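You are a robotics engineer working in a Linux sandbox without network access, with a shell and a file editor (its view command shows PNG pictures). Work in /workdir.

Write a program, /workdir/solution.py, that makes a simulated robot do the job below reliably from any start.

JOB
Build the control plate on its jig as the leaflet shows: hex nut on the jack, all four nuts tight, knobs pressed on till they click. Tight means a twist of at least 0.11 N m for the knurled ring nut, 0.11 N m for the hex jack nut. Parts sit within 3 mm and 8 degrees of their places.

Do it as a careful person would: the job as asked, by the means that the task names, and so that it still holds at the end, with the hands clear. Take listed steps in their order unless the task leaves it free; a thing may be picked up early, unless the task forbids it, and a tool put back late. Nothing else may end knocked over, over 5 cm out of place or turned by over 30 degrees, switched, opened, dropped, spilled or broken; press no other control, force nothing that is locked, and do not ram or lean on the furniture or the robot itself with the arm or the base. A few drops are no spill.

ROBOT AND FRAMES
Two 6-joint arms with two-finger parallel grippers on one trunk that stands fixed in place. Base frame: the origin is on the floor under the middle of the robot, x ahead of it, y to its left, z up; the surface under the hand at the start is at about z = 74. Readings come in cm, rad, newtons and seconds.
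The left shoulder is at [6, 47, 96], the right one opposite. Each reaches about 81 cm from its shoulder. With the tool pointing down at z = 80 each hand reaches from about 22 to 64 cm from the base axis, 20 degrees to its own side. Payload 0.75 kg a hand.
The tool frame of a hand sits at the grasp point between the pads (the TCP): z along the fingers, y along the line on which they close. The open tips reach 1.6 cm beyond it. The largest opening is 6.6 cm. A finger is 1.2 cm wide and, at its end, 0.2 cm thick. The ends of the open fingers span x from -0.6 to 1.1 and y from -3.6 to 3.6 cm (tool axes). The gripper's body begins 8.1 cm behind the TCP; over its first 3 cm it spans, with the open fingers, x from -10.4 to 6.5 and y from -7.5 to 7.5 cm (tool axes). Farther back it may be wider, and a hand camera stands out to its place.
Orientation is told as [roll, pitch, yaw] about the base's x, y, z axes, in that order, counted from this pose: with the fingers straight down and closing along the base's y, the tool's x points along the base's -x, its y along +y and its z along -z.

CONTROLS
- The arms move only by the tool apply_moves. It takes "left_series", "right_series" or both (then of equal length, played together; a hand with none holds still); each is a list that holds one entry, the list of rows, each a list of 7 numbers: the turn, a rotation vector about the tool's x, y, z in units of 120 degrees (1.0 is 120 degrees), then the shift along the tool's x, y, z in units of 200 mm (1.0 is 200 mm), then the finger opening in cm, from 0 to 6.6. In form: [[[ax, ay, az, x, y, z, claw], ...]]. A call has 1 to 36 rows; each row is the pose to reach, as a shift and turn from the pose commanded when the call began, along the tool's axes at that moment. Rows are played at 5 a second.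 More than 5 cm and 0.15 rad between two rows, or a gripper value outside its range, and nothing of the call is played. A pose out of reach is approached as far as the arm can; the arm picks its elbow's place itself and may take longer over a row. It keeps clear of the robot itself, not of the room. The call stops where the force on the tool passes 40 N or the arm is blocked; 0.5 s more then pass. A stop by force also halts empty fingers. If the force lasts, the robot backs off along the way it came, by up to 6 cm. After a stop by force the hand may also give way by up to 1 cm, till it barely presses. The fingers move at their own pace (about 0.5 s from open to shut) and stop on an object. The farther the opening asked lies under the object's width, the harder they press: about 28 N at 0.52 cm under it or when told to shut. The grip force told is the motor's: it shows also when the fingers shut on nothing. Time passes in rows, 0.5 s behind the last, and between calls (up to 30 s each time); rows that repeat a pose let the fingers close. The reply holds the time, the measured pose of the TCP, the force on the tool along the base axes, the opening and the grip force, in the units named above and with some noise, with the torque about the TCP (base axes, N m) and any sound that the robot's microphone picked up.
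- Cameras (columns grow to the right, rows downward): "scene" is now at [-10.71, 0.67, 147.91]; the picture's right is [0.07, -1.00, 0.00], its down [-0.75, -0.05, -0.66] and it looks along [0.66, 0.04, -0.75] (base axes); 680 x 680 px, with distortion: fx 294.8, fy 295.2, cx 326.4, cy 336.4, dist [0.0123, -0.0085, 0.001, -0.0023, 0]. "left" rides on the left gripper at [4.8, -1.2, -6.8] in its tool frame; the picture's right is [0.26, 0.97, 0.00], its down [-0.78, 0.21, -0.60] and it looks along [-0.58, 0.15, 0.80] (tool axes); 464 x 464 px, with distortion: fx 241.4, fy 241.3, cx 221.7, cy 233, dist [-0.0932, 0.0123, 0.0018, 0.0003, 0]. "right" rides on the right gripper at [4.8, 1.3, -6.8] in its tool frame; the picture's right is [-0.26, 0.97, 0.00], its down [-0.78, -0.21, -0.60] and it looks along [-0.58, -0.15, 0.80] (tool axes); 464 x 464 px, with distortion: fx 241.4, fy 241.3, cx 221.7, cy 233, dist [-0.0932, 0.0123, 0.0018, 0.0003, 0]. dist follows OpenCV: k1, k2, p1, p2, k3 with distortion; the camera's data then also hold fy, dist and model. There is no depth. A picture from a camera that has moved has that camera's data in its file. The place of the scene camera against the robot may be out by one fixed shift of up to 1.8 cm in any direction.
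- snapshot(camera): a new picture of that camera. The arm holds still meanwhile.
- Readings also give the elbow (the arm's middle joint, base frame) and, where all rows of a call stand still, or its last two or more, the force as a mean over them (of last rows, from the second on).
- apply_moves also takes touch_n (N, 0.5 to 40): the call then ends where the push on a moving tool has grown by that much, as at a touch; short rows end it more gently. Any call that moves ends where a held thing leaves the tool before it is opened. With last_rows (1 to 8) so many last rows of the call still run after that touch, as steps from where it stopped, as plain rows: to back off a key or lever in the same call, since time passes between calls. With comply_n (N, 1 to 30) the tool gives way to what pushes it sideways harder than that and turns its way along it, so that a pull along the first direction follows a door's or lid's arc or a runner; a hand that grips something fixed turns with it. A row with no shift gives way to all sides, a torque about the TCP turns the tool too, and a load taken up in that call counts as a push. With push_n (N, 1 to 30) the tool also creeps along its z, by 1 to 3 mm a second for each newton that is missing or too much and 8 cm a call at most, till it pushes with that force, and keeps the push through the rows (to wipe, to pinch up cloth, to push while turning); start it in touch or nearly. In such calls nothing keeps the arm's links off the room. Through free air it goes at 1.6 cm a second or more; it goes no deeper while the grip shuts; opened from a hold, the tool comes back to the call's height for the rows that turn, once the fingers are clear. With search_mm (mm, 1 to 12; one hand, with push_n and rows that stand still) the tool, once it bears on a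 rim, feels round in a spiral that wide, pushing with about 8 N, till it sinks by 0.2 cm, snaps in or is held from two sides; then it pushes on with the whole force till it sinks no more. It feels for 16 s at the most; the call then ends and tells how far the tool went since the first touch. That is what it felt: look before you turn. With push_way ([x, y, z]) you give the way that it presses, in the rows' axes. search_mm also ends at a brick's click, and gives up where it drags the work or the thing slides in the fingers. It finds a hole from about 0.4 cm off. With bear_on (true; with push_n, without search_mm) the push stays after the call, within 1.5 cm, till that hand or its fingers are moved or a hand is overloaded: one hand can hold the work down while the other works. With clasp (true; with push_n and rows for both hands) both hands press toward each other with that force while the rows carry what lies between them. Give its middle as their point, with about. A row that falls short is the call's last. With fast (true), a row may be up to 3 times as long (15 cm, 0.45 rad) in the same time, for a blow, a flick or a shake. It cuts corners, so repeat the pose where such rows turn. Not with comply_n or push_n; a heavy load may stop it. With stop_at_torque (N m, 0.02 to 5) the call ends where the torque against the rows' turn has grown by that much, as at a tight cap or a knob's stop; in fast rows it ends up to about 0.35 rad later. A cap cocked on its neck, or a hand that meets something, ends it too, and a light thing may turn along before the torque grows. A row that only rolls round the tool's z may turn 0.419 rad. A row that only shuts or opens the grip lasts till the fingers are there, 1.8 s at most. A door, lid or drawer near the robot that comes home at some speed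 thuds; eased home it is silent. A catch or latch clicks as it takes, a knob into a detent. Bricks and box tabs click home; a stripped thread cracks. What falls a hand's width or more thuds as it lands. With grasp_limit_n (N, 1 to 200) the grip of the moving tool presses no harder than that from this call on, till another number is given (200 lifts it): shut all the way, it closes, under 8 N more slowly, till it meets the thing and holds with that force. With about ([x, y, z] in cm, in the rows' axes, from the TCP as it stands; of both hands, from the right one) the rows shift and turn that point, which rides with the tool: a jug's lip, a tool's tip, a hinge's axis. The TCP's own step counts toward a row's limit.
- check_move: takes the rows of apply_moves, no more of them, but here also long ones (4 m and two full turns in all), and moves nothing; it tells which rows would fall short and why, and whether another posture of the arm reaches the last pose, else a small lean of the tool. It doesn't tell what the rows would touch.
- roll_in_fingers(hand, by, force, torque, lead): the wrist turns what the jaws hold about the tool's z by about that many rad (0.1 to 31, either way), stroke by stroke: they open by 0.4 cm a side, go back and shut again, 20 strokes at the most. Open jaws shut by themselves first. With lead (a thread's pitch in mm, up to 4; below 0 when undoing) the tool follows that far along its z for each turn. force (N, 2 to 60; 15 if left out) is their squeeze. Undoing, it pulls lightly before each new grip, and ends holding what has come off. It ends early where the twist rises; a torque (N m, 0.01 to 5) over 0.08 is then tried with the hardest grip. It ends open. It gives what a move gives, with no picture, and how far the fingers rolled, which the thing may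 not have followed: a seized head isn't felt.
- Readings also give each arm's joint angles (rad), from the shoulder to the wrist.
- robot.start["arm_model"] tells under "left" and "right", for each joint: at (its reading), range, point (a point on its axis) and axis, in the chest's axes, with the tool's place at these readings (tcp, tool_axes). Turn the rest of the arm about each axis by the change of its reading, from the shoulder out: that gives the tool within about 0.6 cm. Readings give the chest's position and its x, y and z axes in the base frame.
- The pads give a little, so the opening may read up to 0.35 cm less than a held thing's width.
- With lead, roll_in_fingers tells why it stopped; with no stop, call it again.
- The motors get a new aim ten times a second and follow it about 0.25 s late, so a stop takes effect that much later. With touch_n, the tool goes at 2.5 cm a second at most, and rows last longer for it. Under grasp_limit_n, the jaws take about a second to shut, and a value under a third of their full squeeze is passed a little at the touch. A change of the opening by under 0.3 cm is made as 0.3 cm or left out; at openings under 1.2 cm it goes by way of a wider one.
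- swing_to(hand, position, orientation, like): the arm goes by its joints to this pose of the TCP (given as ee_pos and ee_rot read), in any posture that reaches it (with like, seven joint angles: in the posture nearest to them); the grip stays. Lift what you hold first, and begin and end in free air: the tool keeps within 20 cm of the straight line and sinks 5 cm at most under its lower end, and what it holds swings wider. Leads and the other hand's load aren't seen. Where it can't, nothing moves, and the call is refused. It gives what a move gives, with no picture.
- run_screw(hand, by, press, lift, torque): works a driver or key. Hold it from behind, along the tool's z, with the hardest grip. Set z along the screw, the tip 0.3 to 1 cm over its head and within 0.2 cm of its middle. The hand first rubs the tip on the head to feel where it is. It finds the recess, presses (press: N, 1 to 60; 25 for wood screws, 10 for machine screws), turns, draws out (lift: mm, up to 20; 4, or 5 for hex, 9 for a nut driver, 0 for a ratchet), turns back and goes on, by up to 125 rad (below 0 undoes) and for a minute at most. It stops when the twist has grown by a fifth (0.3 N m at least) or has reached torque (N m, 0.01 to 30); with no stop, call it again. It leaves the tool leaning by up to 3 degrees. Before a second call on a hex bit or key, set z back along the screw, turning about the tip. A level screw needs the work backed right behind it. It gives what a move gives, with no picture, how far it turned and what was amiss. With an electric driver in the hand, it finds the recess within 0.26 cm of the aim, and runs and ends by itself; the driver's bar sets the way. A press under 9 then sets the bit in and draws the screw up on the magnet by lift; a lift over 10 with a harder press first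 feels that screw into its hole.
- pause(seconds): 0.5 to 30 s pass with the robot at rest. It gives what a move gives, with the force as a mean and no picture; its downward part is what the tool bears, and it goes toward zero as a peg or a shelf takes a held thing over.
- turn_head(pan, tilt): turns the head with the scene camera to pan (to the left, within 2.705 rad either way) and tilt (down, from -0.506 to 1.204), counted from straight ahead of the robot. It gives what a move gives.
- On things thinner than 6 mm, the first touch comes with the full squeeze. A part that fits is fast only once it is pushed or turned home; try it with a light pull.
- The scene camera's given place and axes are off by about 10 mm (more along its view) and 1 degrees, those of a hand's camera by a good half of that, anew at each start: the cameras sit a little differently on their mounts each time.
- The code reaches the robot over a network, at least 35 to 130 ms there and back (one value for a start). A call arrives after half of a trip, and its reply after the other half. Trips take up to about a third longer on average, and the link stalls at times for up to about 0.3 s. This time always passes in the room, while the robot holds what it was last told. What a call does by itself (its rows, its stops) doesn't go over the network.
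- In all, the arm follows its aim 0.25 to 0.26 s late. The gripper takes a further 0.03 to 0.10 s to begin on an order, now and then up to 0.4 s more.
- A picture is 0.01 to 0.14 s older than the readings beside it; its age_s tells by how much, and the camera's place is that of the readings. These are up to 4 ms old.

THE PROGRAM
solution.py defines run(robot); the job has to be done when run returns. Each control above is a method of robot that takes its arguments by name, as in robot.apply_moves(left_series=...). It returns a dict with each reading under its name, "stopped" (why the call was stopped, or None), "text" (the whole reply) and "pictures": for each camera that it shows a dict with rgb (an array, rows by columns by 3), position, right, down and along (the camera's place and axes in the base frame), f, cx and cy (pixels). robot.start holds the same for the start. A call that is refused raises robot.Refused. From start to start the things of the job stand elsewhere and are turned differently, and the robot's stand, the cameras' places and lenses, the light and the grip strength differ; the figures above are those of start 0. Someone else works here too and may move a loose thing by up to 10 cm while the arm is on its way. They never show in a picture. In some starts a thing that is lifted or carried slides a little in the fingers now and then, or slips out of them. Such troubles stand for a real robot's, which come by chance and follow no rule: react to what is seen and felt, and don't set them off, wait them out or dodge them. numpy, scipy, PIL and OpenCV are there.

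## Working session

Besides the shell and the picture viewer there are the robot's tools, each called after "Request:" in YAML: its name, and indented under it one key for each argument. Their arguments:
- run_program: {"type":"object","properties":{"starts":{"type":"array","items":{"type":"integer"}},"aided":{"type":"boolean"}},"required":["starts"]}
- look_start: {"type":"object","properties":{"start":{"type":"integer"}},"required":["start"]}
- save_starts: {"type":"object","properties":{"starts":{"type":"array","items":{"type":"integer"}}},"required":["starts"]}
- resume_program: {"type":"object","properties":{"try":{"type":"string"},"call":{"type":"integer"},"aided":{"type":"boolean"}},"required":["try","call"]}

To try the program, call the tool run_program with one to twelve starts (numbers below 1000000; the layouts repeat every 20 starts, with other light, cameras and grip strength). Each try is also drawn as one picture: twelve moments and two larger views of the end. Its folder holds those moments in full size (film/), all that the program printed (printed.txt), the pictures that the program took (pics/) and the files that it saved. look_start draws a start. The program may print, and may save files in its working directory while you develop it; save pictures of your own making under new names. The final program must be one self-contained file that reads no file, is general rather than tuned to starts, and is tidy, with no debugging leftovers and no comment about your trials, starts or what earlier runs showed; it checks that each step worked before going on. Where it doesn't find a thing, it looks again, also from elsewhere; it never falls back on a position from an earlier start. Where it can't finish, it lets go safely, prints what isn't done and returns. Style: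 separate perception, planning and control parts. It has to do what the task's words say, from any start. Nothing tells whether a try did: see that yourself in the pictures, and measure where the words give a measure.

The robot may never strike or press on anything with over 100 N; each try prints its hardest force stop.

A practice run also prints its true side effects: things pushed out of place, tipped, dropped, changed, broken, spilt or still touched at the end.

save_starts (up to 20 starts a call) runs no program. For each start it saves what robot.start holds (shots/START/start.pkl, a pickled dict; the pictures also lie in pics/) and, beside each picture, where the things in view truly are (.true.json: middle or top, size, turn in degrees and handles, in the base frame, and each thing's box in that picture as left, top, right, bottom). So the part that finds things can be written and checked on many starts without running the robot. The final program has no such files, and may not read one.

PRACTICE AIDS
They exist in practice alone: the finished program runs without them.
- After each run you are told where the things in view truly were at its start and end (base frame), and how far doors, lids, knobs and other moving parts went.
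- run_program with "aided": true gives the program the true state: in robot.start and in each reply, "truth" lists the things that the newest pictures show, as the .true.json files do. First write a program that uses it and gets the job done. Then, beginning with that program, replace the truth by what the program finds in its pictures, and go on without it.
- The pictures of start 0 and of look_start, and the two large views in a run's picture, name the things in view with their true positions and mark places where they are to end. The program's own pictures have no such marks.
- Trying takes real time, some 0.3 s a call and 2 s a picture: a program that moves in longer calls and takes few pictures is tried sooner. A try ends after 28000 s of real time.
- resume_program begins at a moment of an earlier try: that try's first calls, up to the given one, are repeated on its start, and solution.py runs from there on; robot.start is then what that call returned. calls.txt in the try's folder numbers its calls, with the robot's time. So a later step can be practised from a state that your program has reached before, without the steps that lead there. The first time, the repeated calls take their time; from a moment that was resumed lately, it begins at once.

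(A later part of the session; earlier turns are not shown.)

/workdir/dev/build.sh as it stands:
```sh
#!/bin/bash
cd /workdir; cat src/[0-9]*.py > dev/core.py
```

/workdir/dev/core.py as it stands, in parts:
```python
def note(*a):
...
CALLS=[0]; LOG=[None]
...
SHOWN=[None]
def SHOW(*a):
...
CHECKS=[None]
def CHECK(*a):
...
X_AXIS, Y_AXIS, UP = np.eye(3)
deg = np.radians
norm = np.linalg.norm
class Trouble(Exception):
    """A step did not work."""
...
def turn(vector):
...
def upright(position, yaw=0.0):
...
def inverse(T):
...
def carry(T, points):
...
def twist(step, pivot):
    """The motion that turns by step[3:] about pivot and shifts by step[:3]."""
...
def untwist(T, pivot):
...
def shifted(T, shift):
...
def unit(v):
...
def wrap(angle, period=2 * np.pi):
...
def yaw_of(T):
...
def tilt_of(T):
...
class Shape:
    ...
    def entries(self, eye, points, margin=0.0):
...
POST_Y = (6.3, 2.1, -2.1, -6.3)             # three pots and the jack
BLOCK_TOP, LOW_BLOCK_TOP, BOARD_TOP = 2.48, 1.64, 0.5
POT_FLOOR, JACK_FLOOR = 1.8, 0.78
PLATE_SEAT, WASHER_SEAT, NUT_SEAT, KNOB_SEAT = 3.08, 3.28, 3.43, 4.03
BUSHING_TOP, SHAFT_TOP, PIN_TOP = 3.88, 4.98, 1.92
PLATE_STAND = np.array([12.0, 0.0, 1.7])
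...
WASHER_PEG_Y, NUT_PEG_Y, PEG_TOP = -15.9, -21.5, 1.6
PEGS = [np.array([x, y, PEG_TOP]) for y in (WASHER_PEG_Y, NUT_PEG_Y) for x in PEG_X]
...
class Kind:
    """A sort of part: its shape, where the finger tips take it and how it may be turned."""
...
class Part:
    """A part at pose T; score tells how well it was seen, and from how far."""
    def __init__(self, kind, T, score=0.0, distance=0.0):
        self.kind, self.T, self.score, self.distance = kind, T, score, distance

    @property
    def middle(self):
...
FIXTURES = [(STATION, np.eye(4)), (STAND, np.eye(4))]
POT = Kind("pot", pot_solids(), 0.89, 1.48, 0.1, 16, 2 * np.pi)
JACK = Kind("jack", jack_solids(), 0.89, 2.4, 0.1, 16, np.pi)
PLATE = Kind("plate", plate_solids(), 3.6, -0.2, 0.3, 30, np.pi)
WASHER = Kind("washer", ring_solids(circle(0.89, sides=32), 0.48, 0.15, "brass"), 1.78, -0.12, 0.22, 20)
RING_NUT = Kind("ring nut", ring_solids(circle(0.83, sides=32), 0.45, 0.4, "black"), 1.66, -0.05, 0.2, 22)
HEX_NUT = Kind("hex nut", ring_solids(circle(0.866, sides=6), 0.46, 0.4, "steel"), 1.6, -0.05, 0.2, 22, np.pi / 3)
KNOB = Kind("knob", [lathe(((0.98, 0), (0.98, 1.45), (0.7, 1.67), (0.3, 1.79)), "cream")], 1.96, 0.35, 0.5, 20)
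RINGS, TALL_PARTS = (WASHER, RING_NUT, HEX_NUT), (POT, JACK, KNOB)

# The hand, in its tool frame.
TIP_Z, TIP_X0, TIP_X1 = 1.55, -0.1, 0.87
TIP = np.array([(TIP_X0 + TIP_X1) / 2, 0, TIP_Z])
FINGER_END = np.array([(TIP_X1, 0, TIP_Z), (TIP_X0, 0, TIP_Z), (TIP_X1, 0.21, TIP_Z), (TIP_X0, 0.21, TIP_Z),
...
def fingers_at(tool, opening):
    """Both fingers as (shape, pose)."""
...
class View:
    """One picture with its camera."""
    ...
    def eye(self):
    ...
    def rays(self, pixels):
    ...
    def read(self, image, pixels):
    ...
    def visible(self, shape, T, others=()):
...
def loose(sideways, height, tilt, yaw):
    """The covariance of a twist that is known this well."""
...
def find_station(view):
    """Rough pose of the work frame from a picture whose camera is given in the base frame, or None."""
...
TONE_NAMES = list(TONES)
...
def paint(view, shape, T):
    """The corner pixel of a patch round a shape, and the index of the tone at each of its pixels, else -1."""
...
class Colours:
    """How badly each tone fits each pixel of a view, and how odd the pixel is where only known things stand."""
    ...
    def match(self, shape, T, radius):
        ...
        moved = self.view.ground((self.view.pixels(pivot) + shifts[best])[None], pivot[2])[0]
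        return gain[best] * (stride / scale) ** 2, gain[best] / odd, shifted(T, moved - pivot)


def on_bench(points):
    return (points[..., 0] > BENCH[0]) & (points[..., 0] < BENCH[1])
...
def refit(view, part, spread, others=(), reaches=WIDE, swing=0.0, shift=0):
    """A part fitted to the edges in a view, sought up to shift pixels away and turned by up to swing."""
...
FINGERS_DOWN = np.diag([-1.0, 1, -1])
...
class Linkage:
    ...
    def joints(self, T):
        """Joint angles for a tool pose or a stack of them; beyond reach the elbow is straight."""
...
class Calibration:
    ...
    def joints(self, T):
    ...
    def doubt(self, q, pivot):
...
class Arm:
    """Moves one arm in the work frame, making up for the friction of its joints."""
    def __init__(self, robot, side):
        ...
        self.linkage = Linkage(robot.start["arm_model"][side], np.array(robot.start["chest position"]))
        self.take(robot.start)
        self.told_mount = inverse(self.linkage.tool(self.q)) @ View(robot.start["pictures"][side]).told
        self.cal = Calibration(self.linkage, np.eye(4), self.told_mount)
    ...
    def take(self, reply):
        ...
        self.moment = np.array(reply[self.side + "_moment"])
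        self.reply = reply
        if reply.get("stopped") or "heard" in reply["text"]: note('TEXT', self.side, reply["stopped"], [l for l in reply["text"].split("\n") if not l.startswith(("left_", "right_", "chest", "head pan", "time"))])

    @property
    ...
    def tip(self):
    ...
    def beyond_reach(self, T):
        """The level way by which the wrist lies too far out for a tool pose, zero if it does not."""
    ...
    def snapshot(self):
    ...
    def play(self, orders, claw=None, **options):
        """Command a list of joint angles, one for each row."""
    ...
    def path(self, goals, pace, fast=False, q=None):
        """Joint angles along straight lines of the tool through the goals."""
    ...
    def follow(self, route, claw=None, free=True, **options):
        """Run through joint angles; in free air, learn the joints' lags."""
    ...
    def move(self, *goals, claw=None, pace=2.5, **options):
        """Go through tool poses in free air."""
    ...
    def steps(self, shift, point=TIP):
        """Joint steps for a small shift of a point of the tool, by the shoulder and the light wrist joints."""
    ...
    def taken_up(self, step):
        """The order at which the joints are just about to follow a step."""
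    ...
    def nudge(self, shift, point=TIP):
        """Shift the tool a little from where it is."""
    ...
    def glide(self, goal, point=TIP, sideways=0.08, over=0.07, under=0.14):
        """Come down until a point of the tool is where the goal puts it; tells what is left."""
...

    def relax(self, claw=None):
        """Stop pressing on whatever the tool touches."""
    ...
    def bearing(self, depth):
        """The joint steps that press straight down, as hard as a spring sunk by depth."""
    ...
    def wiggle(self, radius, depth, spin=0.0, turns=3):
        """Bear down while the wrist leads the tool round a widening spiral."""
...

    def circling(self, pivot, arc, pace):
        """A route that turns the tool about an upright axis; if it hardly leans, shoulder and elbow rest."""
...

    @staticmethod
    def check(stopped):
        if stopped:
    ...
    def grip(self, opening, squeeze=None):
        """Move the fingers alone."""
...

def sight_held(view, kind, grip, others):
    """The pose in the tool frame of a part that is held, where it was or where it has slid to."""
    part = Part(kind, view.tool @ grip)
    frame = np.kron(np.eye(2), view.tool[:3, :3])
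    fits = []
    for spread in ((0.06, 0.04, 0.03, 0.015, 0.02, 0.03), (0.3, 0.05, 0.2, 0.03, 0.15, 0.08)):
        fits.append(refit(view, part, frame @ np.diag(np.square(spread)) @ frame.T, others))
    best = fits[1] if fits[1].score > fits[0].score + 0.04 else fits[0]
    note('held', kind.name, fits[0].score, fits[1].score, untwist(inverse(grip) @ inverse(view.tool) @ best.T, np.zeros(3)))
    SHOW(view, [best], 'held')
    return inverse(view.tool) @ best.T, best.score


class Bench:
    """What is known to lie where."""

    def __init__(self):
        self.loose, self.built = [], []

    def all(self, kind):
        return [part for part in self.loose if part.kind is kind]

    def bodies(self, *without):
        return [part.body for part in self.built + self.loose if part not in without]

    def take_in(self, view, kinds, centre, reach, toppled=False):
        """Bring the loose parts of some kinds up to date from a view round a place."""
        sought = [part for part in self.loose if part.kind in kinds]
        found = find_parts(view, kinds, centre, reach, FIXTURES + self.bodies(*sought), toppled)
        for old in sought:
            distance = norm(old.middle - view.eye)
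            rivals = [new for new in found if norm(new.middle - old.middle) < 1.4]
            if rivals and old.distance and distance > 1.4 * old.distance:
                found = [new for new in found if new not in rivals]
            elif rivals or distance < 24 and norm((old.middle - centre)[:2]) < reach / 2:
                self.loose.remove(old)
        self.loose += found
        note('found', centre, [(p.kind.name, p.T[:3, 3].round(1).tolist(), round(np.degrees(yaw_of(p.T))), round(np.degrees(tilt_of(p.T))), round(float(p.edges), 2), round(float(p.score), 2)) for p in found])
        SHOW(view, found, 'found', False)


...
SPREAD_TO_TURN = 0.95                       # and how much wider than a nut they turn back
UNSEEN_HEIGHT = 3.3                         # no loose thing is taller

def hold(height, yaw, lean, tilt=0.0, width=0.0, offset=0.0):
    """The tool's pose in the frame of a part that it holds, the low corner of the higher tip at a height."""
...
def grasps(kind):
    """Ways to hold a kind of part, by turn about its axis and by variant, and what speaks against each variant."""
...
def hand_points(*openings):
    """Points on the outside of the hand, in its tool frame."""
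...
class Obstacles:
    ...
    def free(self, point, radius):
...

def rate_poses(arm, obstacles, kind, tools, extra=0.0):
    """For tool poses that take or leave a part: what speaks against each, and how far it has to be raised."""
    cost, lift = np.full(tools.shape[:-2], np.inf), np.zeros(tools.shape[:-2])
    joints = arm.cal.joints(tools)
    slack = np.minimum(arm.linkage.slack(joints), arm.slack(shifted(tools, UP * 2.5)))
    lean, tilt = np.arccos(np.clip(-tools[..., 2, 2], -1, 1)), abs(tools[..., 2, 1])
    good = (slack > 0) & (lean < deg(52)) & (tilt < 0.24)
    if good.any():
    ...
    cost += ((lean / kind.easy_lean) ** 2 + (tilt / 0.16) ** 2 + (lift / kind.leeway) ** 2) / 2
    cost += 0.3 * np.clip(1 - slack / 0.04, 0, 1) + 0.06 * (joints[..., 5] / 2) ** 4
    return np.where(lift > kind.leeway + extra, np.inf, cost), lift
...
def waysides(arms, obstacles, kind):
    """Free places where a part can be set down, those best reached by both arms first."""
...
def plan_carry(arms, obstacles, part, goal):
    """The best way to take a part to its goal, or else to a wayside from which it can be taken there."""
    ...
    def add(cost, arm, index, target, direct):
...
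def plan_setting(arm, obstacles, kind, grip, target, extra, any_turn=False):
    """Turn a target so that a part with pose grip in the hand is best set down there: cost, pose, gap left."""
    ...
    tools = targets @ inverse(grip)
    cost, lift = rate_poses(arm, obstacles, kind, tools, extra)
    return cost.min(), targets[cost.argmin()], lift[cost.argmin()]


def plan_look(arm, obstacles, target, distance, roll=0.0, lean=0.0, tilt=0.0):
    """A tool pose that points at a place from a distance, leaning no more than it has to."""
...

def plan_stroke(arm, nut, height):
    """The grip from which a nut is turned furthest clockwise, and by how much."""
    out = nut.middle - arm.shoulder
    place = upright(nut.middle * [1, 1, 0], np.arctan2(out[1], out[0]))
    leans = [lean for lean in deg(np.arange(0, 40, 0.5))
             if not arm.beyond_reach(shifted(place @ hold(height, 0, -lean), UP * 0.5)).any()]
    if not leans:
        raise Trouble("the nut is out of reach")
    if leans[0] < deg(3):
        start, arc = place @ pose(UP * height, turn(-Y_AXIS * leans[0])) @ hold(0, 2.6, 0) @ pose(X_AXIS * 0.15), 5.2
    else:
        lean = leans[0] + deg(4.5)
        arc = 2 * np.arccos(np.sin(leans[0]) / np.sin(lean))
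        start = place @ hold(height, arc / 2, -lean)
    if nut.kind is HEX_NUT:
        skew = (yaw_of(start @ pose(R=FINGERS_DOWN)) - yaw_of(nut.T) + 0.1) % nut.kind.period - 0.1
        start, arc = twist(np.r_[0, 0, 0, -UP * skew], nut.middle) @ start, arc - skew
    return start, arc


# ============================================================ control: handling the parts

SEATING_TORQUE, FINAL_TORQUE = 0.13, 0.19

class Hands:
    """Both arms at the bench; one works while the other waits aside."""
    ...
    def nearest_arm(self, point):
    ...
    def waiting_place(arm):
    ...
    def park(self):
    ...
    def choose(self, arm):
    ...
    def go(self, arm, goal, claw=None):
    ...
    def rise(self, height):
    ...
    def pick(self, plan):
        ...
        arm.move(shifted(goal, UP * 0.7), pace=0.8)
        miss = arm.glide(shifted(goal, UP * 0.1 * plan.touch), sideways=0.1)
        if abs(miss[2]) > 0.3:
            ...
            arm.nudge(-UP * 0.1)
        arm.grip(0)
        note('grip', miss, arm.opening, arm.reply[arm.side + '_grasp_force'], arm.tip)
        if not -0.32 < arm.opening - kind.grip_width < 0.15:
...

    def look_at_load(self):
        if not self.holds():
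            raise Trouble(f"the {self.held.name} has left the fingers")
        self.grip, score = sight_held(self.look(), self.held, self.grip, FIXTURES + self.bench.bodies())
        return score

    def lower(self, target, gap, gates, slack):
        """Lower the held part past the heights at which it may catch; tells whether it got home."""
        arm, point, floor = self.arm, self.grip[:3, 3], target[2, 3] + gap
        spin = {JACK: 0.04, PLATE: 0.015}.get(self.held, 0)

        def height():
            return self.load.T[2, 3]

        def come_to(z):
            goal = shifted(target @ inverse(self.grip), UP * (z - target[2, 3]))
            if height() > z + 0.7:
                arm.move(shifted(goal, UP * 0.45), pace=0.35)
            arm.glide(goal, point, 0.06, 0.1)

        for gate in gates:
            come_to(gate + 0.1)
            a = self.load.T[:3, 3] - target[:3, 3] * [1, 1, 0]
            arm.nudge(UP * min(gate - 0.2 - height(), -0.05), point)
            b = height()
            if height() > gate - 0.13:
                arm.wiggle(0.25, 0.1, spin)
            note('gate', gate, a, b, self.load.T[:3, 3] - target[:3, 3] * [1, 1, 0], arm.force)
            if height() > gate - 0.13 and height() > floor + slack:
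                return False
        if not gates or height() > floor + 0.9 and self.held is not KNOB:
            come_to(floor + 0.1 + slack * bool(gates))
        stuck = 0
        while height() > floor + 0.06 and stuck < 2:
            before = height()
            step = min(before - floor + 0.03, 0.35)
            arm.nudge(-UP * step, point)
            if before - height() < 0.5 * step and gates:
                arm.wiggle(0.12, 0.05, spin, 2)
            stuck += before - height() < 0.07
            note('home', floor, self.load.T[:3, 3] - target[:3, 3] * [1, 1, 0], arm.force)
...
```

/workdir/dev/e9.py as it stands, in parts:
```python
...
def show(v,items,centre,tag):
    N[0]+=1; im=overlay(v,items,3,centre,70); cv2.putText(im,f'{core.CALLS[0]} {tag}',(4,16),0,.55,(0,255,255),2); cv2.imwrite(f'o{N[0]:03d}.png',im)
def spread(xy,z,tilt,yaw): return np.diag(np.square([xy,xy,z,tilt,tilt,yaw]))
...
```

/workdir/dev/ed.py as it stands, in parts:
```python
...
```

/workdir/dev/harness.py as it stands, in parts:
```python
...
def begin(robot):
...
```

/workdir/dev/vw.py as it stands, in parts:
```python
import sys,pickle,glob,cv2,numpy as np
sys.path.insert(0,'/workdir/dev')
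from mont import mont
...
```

```bash
cd /workdir; mkdir -p old && cp -r src old/src031 && cat > /tmp/e.py <<'E'
import sys; sys.path.insert(0,'/workdir/dev')
from ed import *
sub(f,'''def on_bench(points):''','''    def vouch(self, part, others):
        """Where a part would change the colour: the share of that area that has its colour, and the area."""
        corner, patch = paint(self.view, *part.body)
        scale = self.view.focal[0] / norm(part.middle - self.view.eye)
        stride = max(1, int(np.sqrt((patch >= 0).sum() / 500)))
        pixels = np.argwhere(patch[::stride, ::stride] >= 0)[:, ::-1] * stride + corner
        pixels = pixels[((pixels >= 0) & (pixels < self.view.size)).all(1)]
        pixels = pixels[self.clear[pixels[:, 1], pixels[:, 0]]]
        if not len(pixels):
            return 0.0, 0.0
        ends = self.view.eye + 80 * self.view.rays(pixels)
        with_it, without = (first_tones(self.view.eye, ends, bodies) for bodies in (others + [part.body], others))
        columns, rows = pixels.T
        votes = (self.misfit[with_it, rows, columns] < self.misfit[without, rows, columns])[with_it != without]
        return votes.sum() / max(1, len(votes)), len(votes) * (stride / scale) ** 2


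def first_tones(eye, ends, bodies):
    """The index of the tone that is met first on each way from the eye to an end."""
    nearest, tones = np.full(len(ends), np.inf), np.zeros(len(ends), int)
    for shape, T in bodies:
        back = inverse(T)
        for solid, entry in zip(shape.solids, shape.entries(carry(back, eye), carry(back, ends))):
            tones[entry < nearest] = TONE_NAMES.index(solid.tone)
            nearest = np.minimum(nearest, entry)
    return tones


def on_bench(points):''')
sub(f,'''shifted(T, moved - pivot)


    def vouch''','''shifted(T, moved - pivot)

    def vouch''')
E
python /tmp/e.py && dev/build.sh && cat > dev/t13.py <<'E'
import sys; sys.path.insert(0,'/workdir/dev')
from harness import *
KINDS={k.name:k for k in RINGS+TALL_PARTS+(PLATE,)}
def getview(f):
    d=pickle.load(open(f,'rb')); T=d['T']
    v=View(dict(rgb=cv2.imdecode(d['png'],1),f=d['focal'][0],fy=d['focal'][1],cx=d['centre'][0],cy=d['centre'][1],dist=d['lens'],right=T[:3,0],down=T[:3,1],along=T[:3,2],position=T[:3,3]))
    v.tool=d['tool']; v.opening=d['opening']; v.screens=fingers_at(v.tool,v.opening)
    return v,d
SEAT={'pot':POT_FLOOR,'jack':JACK_FLOOR,'plate':PLATE_SEAT,'washer':WASHER_SEAT}
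def nominal(n,T):
    y=0 if n=='plate' else min(POST_Y,key=lambda y:abs(y-T[1,3]))
    return Part(KINDS[n],upright((0,y,SEAT.get(n,T[2,3])),yaw_of(T) if n=='hex nut' else 0))
if __name__=='__main__':
  for s in sys.argv[1:]:
    print('==',s)
    for f in sorted(glob.glob(f'/workdir/runs/031_start{s}/v*_put.pkl')):
        v,d=getview(f); parts=[nominal(*b) for b in d['bodies']]
        n,T=d['parts'][0]
        if abs(T[0,3])>1: continue
        parts.append(nominal(n,T)); t=time.process_time()
        C=Colours(v,[]); out=[]
        for p in parts:
            sh,ar=C.vouch(p,FIXTURES+[o.body for o in parts if o is not p])
            out.append(f'{p.kind.name[:2]}{int(sh*100):3d}/{ar:.1f}')
        print(f[-12:-8],' '.join(out))
  print(time.process_time()-t)
E
python dev/t13.py 100 101 107 111 109
```

```text
== 100
0088 po 81/6.2
0122 po 97/2.1 po 98/6.5
0149 po  0/0.0 po100/0.5 po 98/6.1
0176 po  0/0.0 po  0/0.0 po 97/8.7 ja 99/3.8
0212 po 85/0.1 po 87/1.4 po 86/1.3 ja100/0.2 pl100/38.5
0286 po 66/1.3 po 93/0.7 po 82/0.8 ja100/0.2 pl 98/40.5 wa 95/1.6
0316 po 79/2.2 po 76/1.8 po 89/0.9 ja  0/0.0 pl100/42.2 wa 92/2.5 wa 93/1.6
0438 po 93/0.8 po 88/2.2 po 85/1.7 ja  0/0.0 pl 98/39.8 wa 92/2.1 wa 96/2.6 wa  7/1.7
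0473 po  0/0.0 po 75/1.5 po 70/1.1 ja 90/0.2 pl100/35.6 wa  0/0.0 wa 99/2.7 wa 94/1.6
0522 po  0/0.0 po  0/0.0 po 95/1.0 ja 89/0.8 pl 99/31.6 wa  0/0.0 wa  0/0.0 wa 83/0.5 wa 81/1.5
0566 po 97/0.4 po 93/0.6 po 80/1.6 ja 96/1.0 pl100/43.9 wa 68/0.2 wa  0/1.5 wa 94/1.6 wa 81/1.7 ri 93/1.6
0773 po 85/1.8 po 81/1.3 po 83/0.7 ja 95/0.7 pl 99/41.2 wa 47/0.3 wa  0/0.5 wa 96/1.2 wa 83/0.9 ri 89/2.5 ri 97/1.7
0938 po  0/0.0 po 85/0.8 po 98/1.5 ja 89/1.1 pl 99/42.0 wa  0/0.0 wa  0/0.0 wa 95/0.9 wa 91/2.2 ri  0/0.0 ri  0/0.0 ri 98/1.6
1100 po  0/0.0 po  0/0.0 po 95/0.3 ja  0/0.0 pl100/28.3 wa  0/0.0 wa  0/0.0 wa 60/0.1 wa 98/0.8 ri  0/0.0 ri  0/0.0 ri 99/0.5 he 79/0.7
1254 po 78/1.0 po 76/1.0 po100/0.2 ja  0/0.0 pl 99/20.1 wa 94/0.1 wa  0/0.0 wa  0/0.0 wa  0/0.0 ri  0/0.0 ri  0/0.0 ri  0/0.0 he  0/0.0 kn 66/4.1
1292 po 83/1.3 po 78/1.0 po 78/1.0 ja  0/0.0 pl100/25.2 wa 77/0.2 wa  8/0.2 wa  0/0.0 wa  0/0.0 ri  0/0.0 ri100/0.0 ri  0/0.0 he  0/0.0 kn 98/5.2 kn 94/4.1
1345 po 70/0.6 po 88/1.3 po 81/1.0 ja  0/0.0 pl100/33.3 wa 73/0.5 wa  0/0.1 wa 87/0.2 wa  0/0.0 ri 67/0.3 ri  0/0.0 ri  0/0.0 he  0/0.0 kn 88/10.5 kn 98/5.5 kn 68/4.1
== 101
0085 po 96/6.7
0144 po 94/2.4 po 97/6.0
0203 po  0/0.0 po 95/1.1 po 97/6.1
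0253 po100/0.2 po 92/2.7 po 97/3.5 ja 99/4.0
0281 po 84/1.2 po 81/1.0 po 85/1.4 ja 94/0.3 pl 99/50.7
0326 po 86/1.7 po 83/2.1 po 79/3.7 ja  0/0.0 pl 99/35.5 wa 91/1.4
0360 po 69/1.5 po 65/1.3 po100/0.2 ja  0/0.0 pl100/38.5 wa 96/2.1 wa 89/1.5
0396 po 85/1.1 po 79/0.8 po 90/1.2 ja100/0.4 pl 99/49.0 wa 81/1.2 wa 88/1.3 wa 92/1.5
0427 po 92/1.6 po 84/1.1 po 70/0.8 ja 98/0.8 pl 99/39.0 wa 75/1.2 wa 80/1.2 wa 91/1.3 wa 91/1.7
0460 po 92/1.5 po 79/2.0 po 72/1.7 ja  0/0.0 pl100/33.3 wa 69/0.7 wa 89/2.0 wa 89/3.7 wa  0/0.0 ri 90/1.6
0678 po 88/0.9 po100/1.5 po 89/1.8 ja100/1.6 pl 99/42.9 wa  0/0.0 wa 64/0.5 wa 88/1.9 wa  0/3.2 ri  0/0.0 ri 87/1.6
0847 po 73/0.7 po 73/0.8 po 94/1.2 ja100/1.0 pl 99/42.1 wa 59/0.3 wa 36/0.2 wa 79/0.6 wa  0/2.3 ri 95/0.9 ri 93/1.3 ri 88/1.6
1042 po 12/0.1 po 77/0.7 po 67/0.8 ja  0/0.0 pl100/29.6 wa 37/0.2 wa  6/0.2 wa  0/0.2 wa  0/0.7 ri 85/0.6 ri 99/0.8 ri 99/1.1 he100/0.8
== 107
0086 po 98/6.3
0112 po 98/8.3 po 96/6.3
0139 po 97/8.6 po 82/7.3 po 93/4.5
0162 po  0/0.0 po  0/0.0 po 91/0.9 ja100/4.5
0199 po 81/1.8 po 88/1.3 po 63/1.2 ja 90/0.2 pl 98/48.3
== 111
0088 po 97/5.8
0113 po 95/5.2 po 97/6.1
0142 po 97/8.5 po 97/6.6 po 97/5.9
0169 po 90/5.3 po 89/4.8 po 94/3.9 ja 98/3.7
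0210 po 63/1.3 po 64/1.0 po 59/1.4 ja 78/0.6 pl 94/43.4
== 109
0088 po 97/6.2
0117 po 82/8.4 po 86/5.4
0142 po100/0.6 po 97/1.7 po 97/6.0
0177 po  0/0.0 po  0/0.0 po 98/7.2 ja 90/4.8
0210 po 85/1.7 po 80/1.3 po 75/0.9 ja 79/0.1 pl 99/51.5
0273 po 75/1.2 po 87/0.7 po 81/0.8 ja 58/0.2 pl100/39.7 wa 91/1.5
0302 po 89/0.8 po 83/2.1 po 92/2.8 ja  0/0.0 pl 97/31.9 wa  0/0.0 wa 86/1.4
0340 po 87/1.1 po 88/1.4 po 82/2.0 ja 97/0.4 pl 98/39.0 wa 94/0.6 wa 96/0.9 wa 92/1.5
0367 po  0/0.0 po  0/0.0 po100/0.3 ja 92/0.8 pl100/24.3 wa  0/0.0 wa  0/0.0 wa  0/0.0 wa 91/1.7
0423 po 79/1.2 po 90/0.8 po 91/1.0 ja 86/0.7 pl100/36.5 wa 92/0.5 wa 87/1.3 wa 76/1.2 wa 72/1.1 ri 86/1.7
0605 po 66/0.8 po 67/1.6 po 87/2.3 ja  0/0.0 pl 92/28.5 wa 14/0.2 wa 59/1.0 wa 82/2.7 wa  0/0.0 ri100/0.2 ri 84/1.7
0.4247113899999988
```

```bash
cd /workdir; cat > dev/t14.py <<'E'
from t13 import *
ims=[]
for s in sys.argv[1:]:
    n0=0
    for f in sorted(glob.glob(f'/workdir/runs/031_start{s}/v*_put.pkl')):
        v,d=getview(f); n,T=d['parts'][0]
        if n not in('plate','washer') or abs(T[0,3])>1: continue
        parts=[nominal(*b) for b in d['bodies']]+[nominal(n,T)]; out=[]; n0+=1
        if n0>2: break
        items=[]
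        for p in parts[:3]:
            oth=FIXTURES+[o.body for o in parts if o is not p]
            idx=v.visible(POT.shape,p.T,oth); lug=(POT.shape.points[idx,0]<-1.5).sum()
            q=refit(v,p,loose(.06,.06,.03,.12),oth,swing=.3); items.append((POT.shape,q.T,(0,255,0)))
            out.append(f'n{lug:2d} s{q.score:.2f} yaw{np.degrees(yaw_of(q.T)):5.1f} tilt{np.degrees(tilt_of(q.T)):4.1f} z{q.T[2,3]:.2f} |')
        print(s,f[-12:-8],' '.join(out))
        if n0==1: ims.append(cv2.resize(overlay(v,[],1),(330,330),interpolation=cv2.INTER_AREA))
from mont import mont
cv2.imwrite('/tmp/m.png',mont(ims,4))
E
cd dev; python t14.py 100 101 103 104 106 107 111 115
```

```text
100 0212 n 4 s0.87 yaw -0.8 tilt 0.2 z1.80 | n60 s0.73 yaw  1.7 tilt 1.2 z1.78 | n60 s0.77 yaw  1.1 tilt 0.6 z1.81 |
100 0286 n60 s0.73 yaw  1.9 tilt 0.3 z1.80 | n 0 s0.74 yaw  1.5 tilt 0.3 z1.82 | n26 s0.79 yaw  3.1 tilt 1.2 z1.81 |
101 0281 n76 s0.54 yaw 11.5 tilt 0.9 z1.83 | n64 s0.68 yaw  3.4 tilt 1.1 z1.82 | n77 s0.71 yaw  1.9 tilt 0.8 z1.80 |
101 0326 n87 s0.71 yaw -1.0 tilt 1.0 z1.81 | n86 s0.70 yaw  0.6 tilt 1.5 z1.80 | n86 s0.69 yaw  0.7 tilt 0.5 z1.81 |
103 0216 n 0 s0.00 yaw  0.0 tilt 0.0 z1.80 | n59 s0.71 yaw -0.1 tilt 1.1 z1.79 | n59 s0.83 yaw  0.8 tilt 1.0 z1.79 |
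103 0290 n59 s0.72 yaw  1.4 tilt 0.7 z1.80 | n13 s0.70 yaw  2.9 tilt 1.0 z1.77 | n59 s0.76 yaw  0.8 tilt 0.8 z1.81 |
104 0343 n16 s0.73 yaw -1.1 tilt 0.4 z1.81 | n59 s0.78 yaw -1.2 tilt 0.3 z1.81 | n59 s0.71 yaw 10.4 tilt 3.7 z1.84 |
106 0201 n60 s0.67 yaw -0.7 tilt 1.1 z1.83 | n60 s0.73 yaw -0.6 tilt 0.6 z1.81 | n59 s0.75 yaw -2.5 tilt 0.3 z1.81 |
107 0199 n78 s0.76 yaw  0.6 tilt 0.7 z1.80 | n78 s0.73 yaw  0.7 tilt 0.9 z1.82 | n78 s0.56 yaw  3.1 tilt 3.2 z1.87 |
111 0210 n77 s0.74 yaw  7.9 tilt 4.9 z1.90 | n60 s0.74 yaw  7.9 tilt 5.1 z1.86 | n78 s0.64 yaw  8.9 tilt 3.2 z1.83 |
115 0236 n59 s0.69 yaw -0.9 tilt 1.9 z1.79 | n60 s0.71 yaw  0.1 tilt 0.7 z1.81 | n60 s0.70 yaw  1.5 tilt 1.1 z1.83 |
```

View /tmp/m.png

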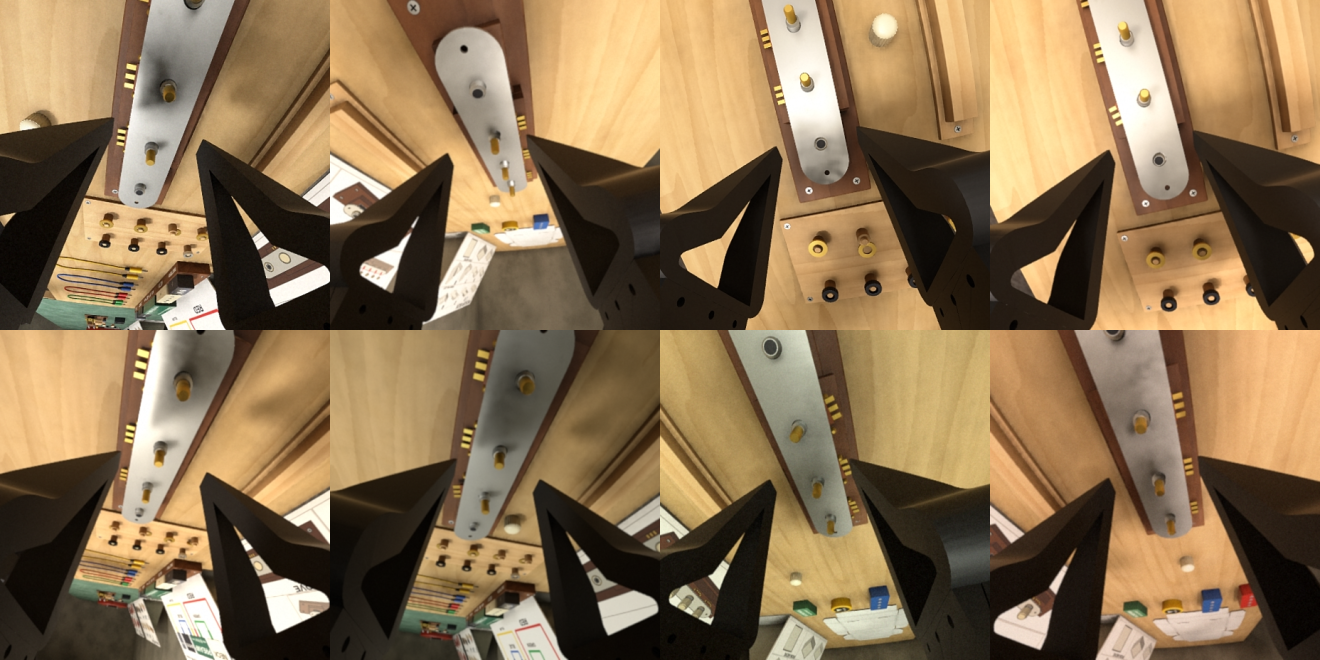

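```bash
cd /workdir; cat > /tmp/e.py <<'E'
import sys; sys.path.insert(0,'/workdir/dev')
from ed import *
# ---- models
sub(m,'''# The hand, in its tool frame.''','''

class Step:
    """One part's way onto the jig, told by the heights of its underside."""

    def __init__(self, kind, y, gate, release, rest, slack, tilt):
        self.kind, self.y = kind, y
        self.gate = gate                # where it may catch on a rim
        self.release = release          # where it is let go
        self.rest = rest                # where it then comes to rest
        self.slack, self.tilt = slack, deg(tilt)    # how much higher, and how tilted, it may be seen there

    def pose(self, z, yaw=0.0):
        return upright((0, self.y, z), yaw)

    def covers(self, other):
        return self.rest > other.rest and (self.y == other.y or PLATE in (self.kind, other.kind))


# The leaflet's stages, in their order; within a stage the order is free.
STAGES = ([Step(POT, y, BLOCK_TOP, POT_FLOOR, POT_FLOOR, 0.16, 3) for y in POST_Y[:3]],
          [Step(JACK, POST_Y[3], LOW_BLOCK_TOP, JACK_FLOOR, JACK_FLOOR, 0.16, 3.5)],
          [Step(PLATE, 0, SHAFT_TOP, 3.4, PLATE_SEAT, 0.14, 2.5)],
          [Step(WASHER, y, SHAFT_TOP, 3.65, WASHER_SEAT, 0.2, 7) for y in POST_Y[:3]]
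          + [Step(WASHER, POST_Y[3], BUSHING_TOP, 3.55, WASHER_SEAT, 0.2, 7)],
          [Step(RING_NUT, y, SHAFT_TOP, 3.95, 3.85, 0.35, 15) for y in (POST_Y[1], POST_Y[2], POST_Y[0])]
          + [Step(HEX_NUT, POST_Y[3], None, 3.75, 3.9, 0.25, 10)],
          [Step(KNOB, y, SHAFT_TOP, 4.25, KNOB_SEAT, 0.5, 10) for y in POST_Y[:3]])

# The hand, in its tool frame.''')
sub(m,'RINGS, TALL_PARTS = (WASHER, RING_NUT, HEX_NUT), (POT, JACK, KNOB)\n\n\n\n','RINGS, TALL_PARTS = (WASHER, RING_NUT, HEX_NUT), (POT, JACK, KNOB)\nNUTS = (RING_NUT, HEX_NUT)\n\n\n') if 'KNOB)\n\n\n\n' in open(m).read() else sub(m,'(POT, JACK, KNOB)\n','(POT, JACK, KNOB)\nNUTS = (RING_NUT, HEX_NUT)\n')
# ---- arm
sub(a,'''    def relax(self''','''    def sink(self, goal, point=TIP, firmness=0.45, pace=0.25):
        """Come down to a goal until the tool bears lightly on something; tells how high over the goal it is."""
        def miss():
            return carry(goal, point) - carry(self.tool, point)

        owed = 0.0
        for _ in range(14):
            left = -miss()[2]
            if left < 0.08 or owed > firmness:
                break
            step = min(left, pace + 0.15 * (owed < 0.05 and left > 0.6))
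            self.nudge(np.r_[miss()[:2], -step], point)
            owed = max(0, owed + step - left - miss()[2])
        note('sink', _, owed, miss(), self.force)
        return -miss()[2]

    def relax(self''')
between(a,'    def circling(','    @staticmethod\n    def check','''    def circling(self, pivot, arc, pace, sway):
        """A route that turns the tool round an upright axis while shoulder and elbow rest.

        The wrist sways sideways by up to sway, to keep the fingers level where the tool has to lean."""
        start, route = self.tool, []
        out = unit((pivot - self.shoulder) * [1, 1, 0])
        side, behind = np.cross(UP, out), pivot - self.wrist(start)
        for angle in np.linspace(0, arc, int(abs(arc) / pace) + 2)[1:]:
            T, q = twist(np.r_[0, 0, 0, UP * angle], pivot) @ start, self.q.copy()
            if sway:
                offset = np.clip((behind @ out) * (T[:3, 1] @ out) / max(T[:3, 1] @ side, 0.01), -sway, sway)
                q[0] += (offset + behind @ side) / ((pivot - behind - self.shoulder) @ out)
            wrist = self.wrist(self.cal.tool(q))
            R = turn(np.cross(unit(pivot - self.wrist(T)), unit(pivot - wrist))) @ T[:3, :3]
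            route.append(self.cal.joints(pose(wrist + self.linkage.hand * R[:, 2], R)))
        return route

    def screw(self, route, depth, **options):
        """Run through joint angles while bearing down."""
        down = self.bearing(depth)
        extra = self.taken_up(down * [0, 1, 0, 0, 0, 0]) + down - self.order
        orders = [order + extra for order in self.orders(route)[0]]
        return self.play([self.order + extra] + orders + orders[-1:], **options)

''')
sub(a,'''        self.reply = reply
''','''        self.reply = reply
        self.clicks += "snap" in reply["text"] or "click" in reply["text"]
''')
sub(a,'''        self.take(robot.start)
''','''        self.clicks = 0                 # how many have been heard
        self.take(robot.start)
''')
# ---- see
between(see,'def sight_held','class Bench','''def sight_held(view, kind, grip, others):
    """The pose in the tool frame of a part that is held, where it was or where it has slid to, and its score."""
    frame = np.kron(np.eye(2), view.tool[:3, :3])

    def fit(spread, slide=np.zeros(6)):
        part = Part(kind, view.tool @ twist(slide, TIP) @ grip)
        return refit(view, part, frame @ np.diag(np.square(spread)) @ frame.T, others)

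    slid = (0.3, 0.05, 0.2, 0.03, 0.15, 0.08)
    best = fit((0.06, 0.04, 0.03, 0.015, 0.02, 0.03))
    first = best.score
    rivals = [fit(slid)]
    if max(best.score, rivals[0].score) < 0.55:
        rivals += [fit(slid, np.array([x, 0, 0, 0, pitch, 0])) for x in (-0.6, -0.3, 0, 0.3, 0.6) for pitch in (-0.4, 0, 0.4)]
    rival = max(rivals, key=lambda part: part.score)
    best = rival if rival.score > best.score + 0.04 else best
    note('held', kind.name, first, rival.score, untwist(inverse(grip) @ inverse(view.tool) @ best.T, np.zeros(3)))
    SHOW(view, [best], 'held')
    return inverse(view.tool) @ best.T, best.score


SEATED, ASKEW, MISSING, HIDDEN = "seated", "askew", "missing", "hidden"


def sight_step(colours, step, expected, others, closely):
    """What a view tells of a step's part on the jig, and the part as it is seen."""
    view, kind = colours.view, step.kind
    share, area = colours.vouch(expected, others)
    if area < 0.3:
        return HIDDEN, expected
    if not closely:
        return SEATED if share > 0.35 else MISSING, expected
    lifts = (0, step.release + 0.15 - step.rest) if kind in (PLATE, WASHER) else (0,)
    spread = loose(0.06, 0.08, 0.03, 0.12) if kind in (POT, JACK) else loose(0.08, 0.15, 0.05, 0.08)
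    swing = {POT: 0.3, JACK: 0.15, HEX_NUT: 0.54}.get(kind, 0)
    part = max((refit(view, Part(kind, shifted(expected.T, UP * lift)), spread, others, swing=swing) for lift in lifts),
               key=lambda part: part.score)
    share, (x, y, z) = max(share, colours.vouch(part, others)[0]), part.T[:3, 3] - step.pose(step.rest)[:3, 3]
    yaw = abs(wrap(yaw_of(part.T), np.pi)) * (kind in (POT, JACK, PLATE))
    right = np.hypot(x, y) < 0.25 and z < step.slack and tilt_of(part.T) < step.tilt and yaw < deg(6.5)
    verdict = MISSING if share < 0.45 else SEATED if right and part.score > 0.42 else ASKEW
    note('sight', kind.name, step.y, verdict, share, area, part.score, part.T[:3, 3], np.degrees(tilt_of(part.T)), np.degrees(yaw))
    SHOW(view, [part], 'sight')
    return verdict, part


''')
sub(see,'self.loose, self.built = [], []','self.loose, self.built = [], {}     # parts on the bench; parts on the jig by their steps')
sub(see,'for part in self.built + self.loose if','for part in [*self.built.values(), *self.loose] if')
# ---- plan
sub(p,'''def rate_poses(arm, obstacles, kind, tools, extra=0.0):
    """For tool poses that take or leave a part: what speaks against each, and how far it has to be raised."""''','''def rate_poses(arm, obstacles, kind, tools, extra=0.0):
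    """For tool poses that take or leave a part: what speaks against each, and how far it has to be raised.

    With extra leeway for raising, the arm's limits are also taken less strictly."""''')
sub(p,'good = (slack > 0) & (lean < deg(52)) & (tilt < 0.24)','good = (slack > (-0.03 if extra else 0.005)) & (lean < deg(58 if extra else 52)) & (tilt < (0.32 if extra else 0.24))')
sub(p,'cost += 0.3 * np.clip(1 - slack / 0.04, 0, 1) + 0.06 * (joints[..., 5] / 2) ** 4','cost += 0.3 * np.clip(1 - slack / 0.04, 0, 2) + 0.5 * np.clip(2 - joints[..., 2] / 0.35, 0, 1) ** 2\n    cost += 0.06 * (joints[..., 5] / 2) ** 4')
sub(p,'''    cost, lift = rate_poses(arm, obstacles, kind, tools, extra)
''','''    cost, lift = rate_poses(arm, obstacles, kind, tools, extra)
    cost += 0.08 * norm(tools[:, :3, 1] - arm.tool[:3, 1], axis=1)
''')
between(p,'def plan_stroke',None,'''def plan_stroke(arm, nut, height):
    """The grip from which a nut is turned furthest clockwise, by how much, and how far the wrist sways."""
    out = nut.middle - arm.shoulder
    heading, length = np.arctan2(out[1], out[0]), arm.linkage.hand + TIP_Z
    place = upright(nut.middle * [1, 1, 0], heading)
    for short in np.arange(0, 9, 0.1):      # how far the wrist stays short of the nut
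        sway = SWAY * (short > length * PAD_TILT)
        half = np.arctan2(sway, short) + np.arcsin(length * PAD_TILT / np.hypot(sway, short)) if sway else 2.6
        yaw = half
        if nut.kind is HEX_NUT:
            yaw -= (heading + half - yaw_of(nut.T) + 0.1) % HEX_NUT.period - 0.1
        if sway:
            wrist = turn(-UP * yaw) @ [-short, -np.clip(short * np.tan(min(yaw, 1.5)), -sway, sway), 0] / length
            start = place @ hold(height, yaw, np.arcsin(wrist[0]), -np.arcsin(wrist[1]), nut.kind.grip_width)
        else:
            start = place @ pose(UP * height, turn(-Y_AXIS * short / length)) @ hold(0, yaw, 0) @ pose(X_AXIS * 0.15)
        if not arm.beyond_reach(shifted(start, UP * 0.5)).any():
            return start, yaw + half, sway
    raise Trouble(f"the {nut.kind.name} is out of reach")
''')
sub(p,'UNSEEN_HEIGHT = 3.3 ','''PAD_TILT = deg(3.5)                         # how far the fingers may be off level on a nut
SWAY = 2.2                                  # how far the wrist may sway to keep them so
UNSEEN_HEIGHT = 3.3 ''')
# ---- hands
between(j,"        miss = arm.glide(shifted(goal, UP * 0.1 * plan.touch)","        arm.grip(0)\n        note('grip'","""        miss = arm.glide(shifted(goal, UP * 0.15 * plan.touch), sideways=0.1)
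        if plan.touch:
            miss[2] = max(0, arm.sink(shifted(goal, -UP * 0.3), firmness=0.3, pace=0.18) - 0.3)
        if abs(miss[2]) > 0.3:
            raise Trouble(f"the fingers did not get down round the {kind.name}")
""")
between(j,'    def look_at_load(self):',None,'''    def look_at_load(self):
        if not self.holds():
            raise Trouble(f"the {self.held.name} has left the fingers")
        self.grip, score = sight_held(self.look(), self.held, self.grip, FIXTURES + self.bench.bodies())
        return score

    def anchor_load(self, z):
        """Slide the held part along the line of sight to the height at which it was felt to touch."""
        T = self.load.T
        sight = T[:3, 3] - (self.arm.tool @ self.arm.cal.mount)[:3, 3]
        if abs(z - T[2, 3]) < 0.3:
            self.grip = inverse(self.arm.tool) @ shifted(T, sight * (z - T[2, 3]) / sight[2])

    def lower(self, goal, gate):
        """Come down to a tool pose with the held part; tells whether the part has passed the gate."""
        arm, point = self.arm, self.grip[:3, 3]
        floor = carry(goal, point)[2]
        passed = np.inf if gate is None else max(gate - 0.2, floor + 0.15)
        start = shifted(goal, UP * (max(0.1, (gate or 0) - floor) + 0.2))
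        if self.load.T[2, 3] > carry(start, point)[2] + 0.7:
            arm.move(shifted(start, UP * 0.45), pace=0.35)
        arm.glide(start, point, 0.06, 0.1)
        left = arm.sink(goal, point)
        for radius in (0.2, 0.3):
            if floor + left > passed or left > 0.15 and gate and self.held in (POT, JACK):
                arm.wiggle(radius, 0.05, {JACK: 0.04, POT: 0.02, PLATE: 0.015}.get(self.held, 0))
                note('wiggled', self.load.T[:3, 3] - carry(goal, point))
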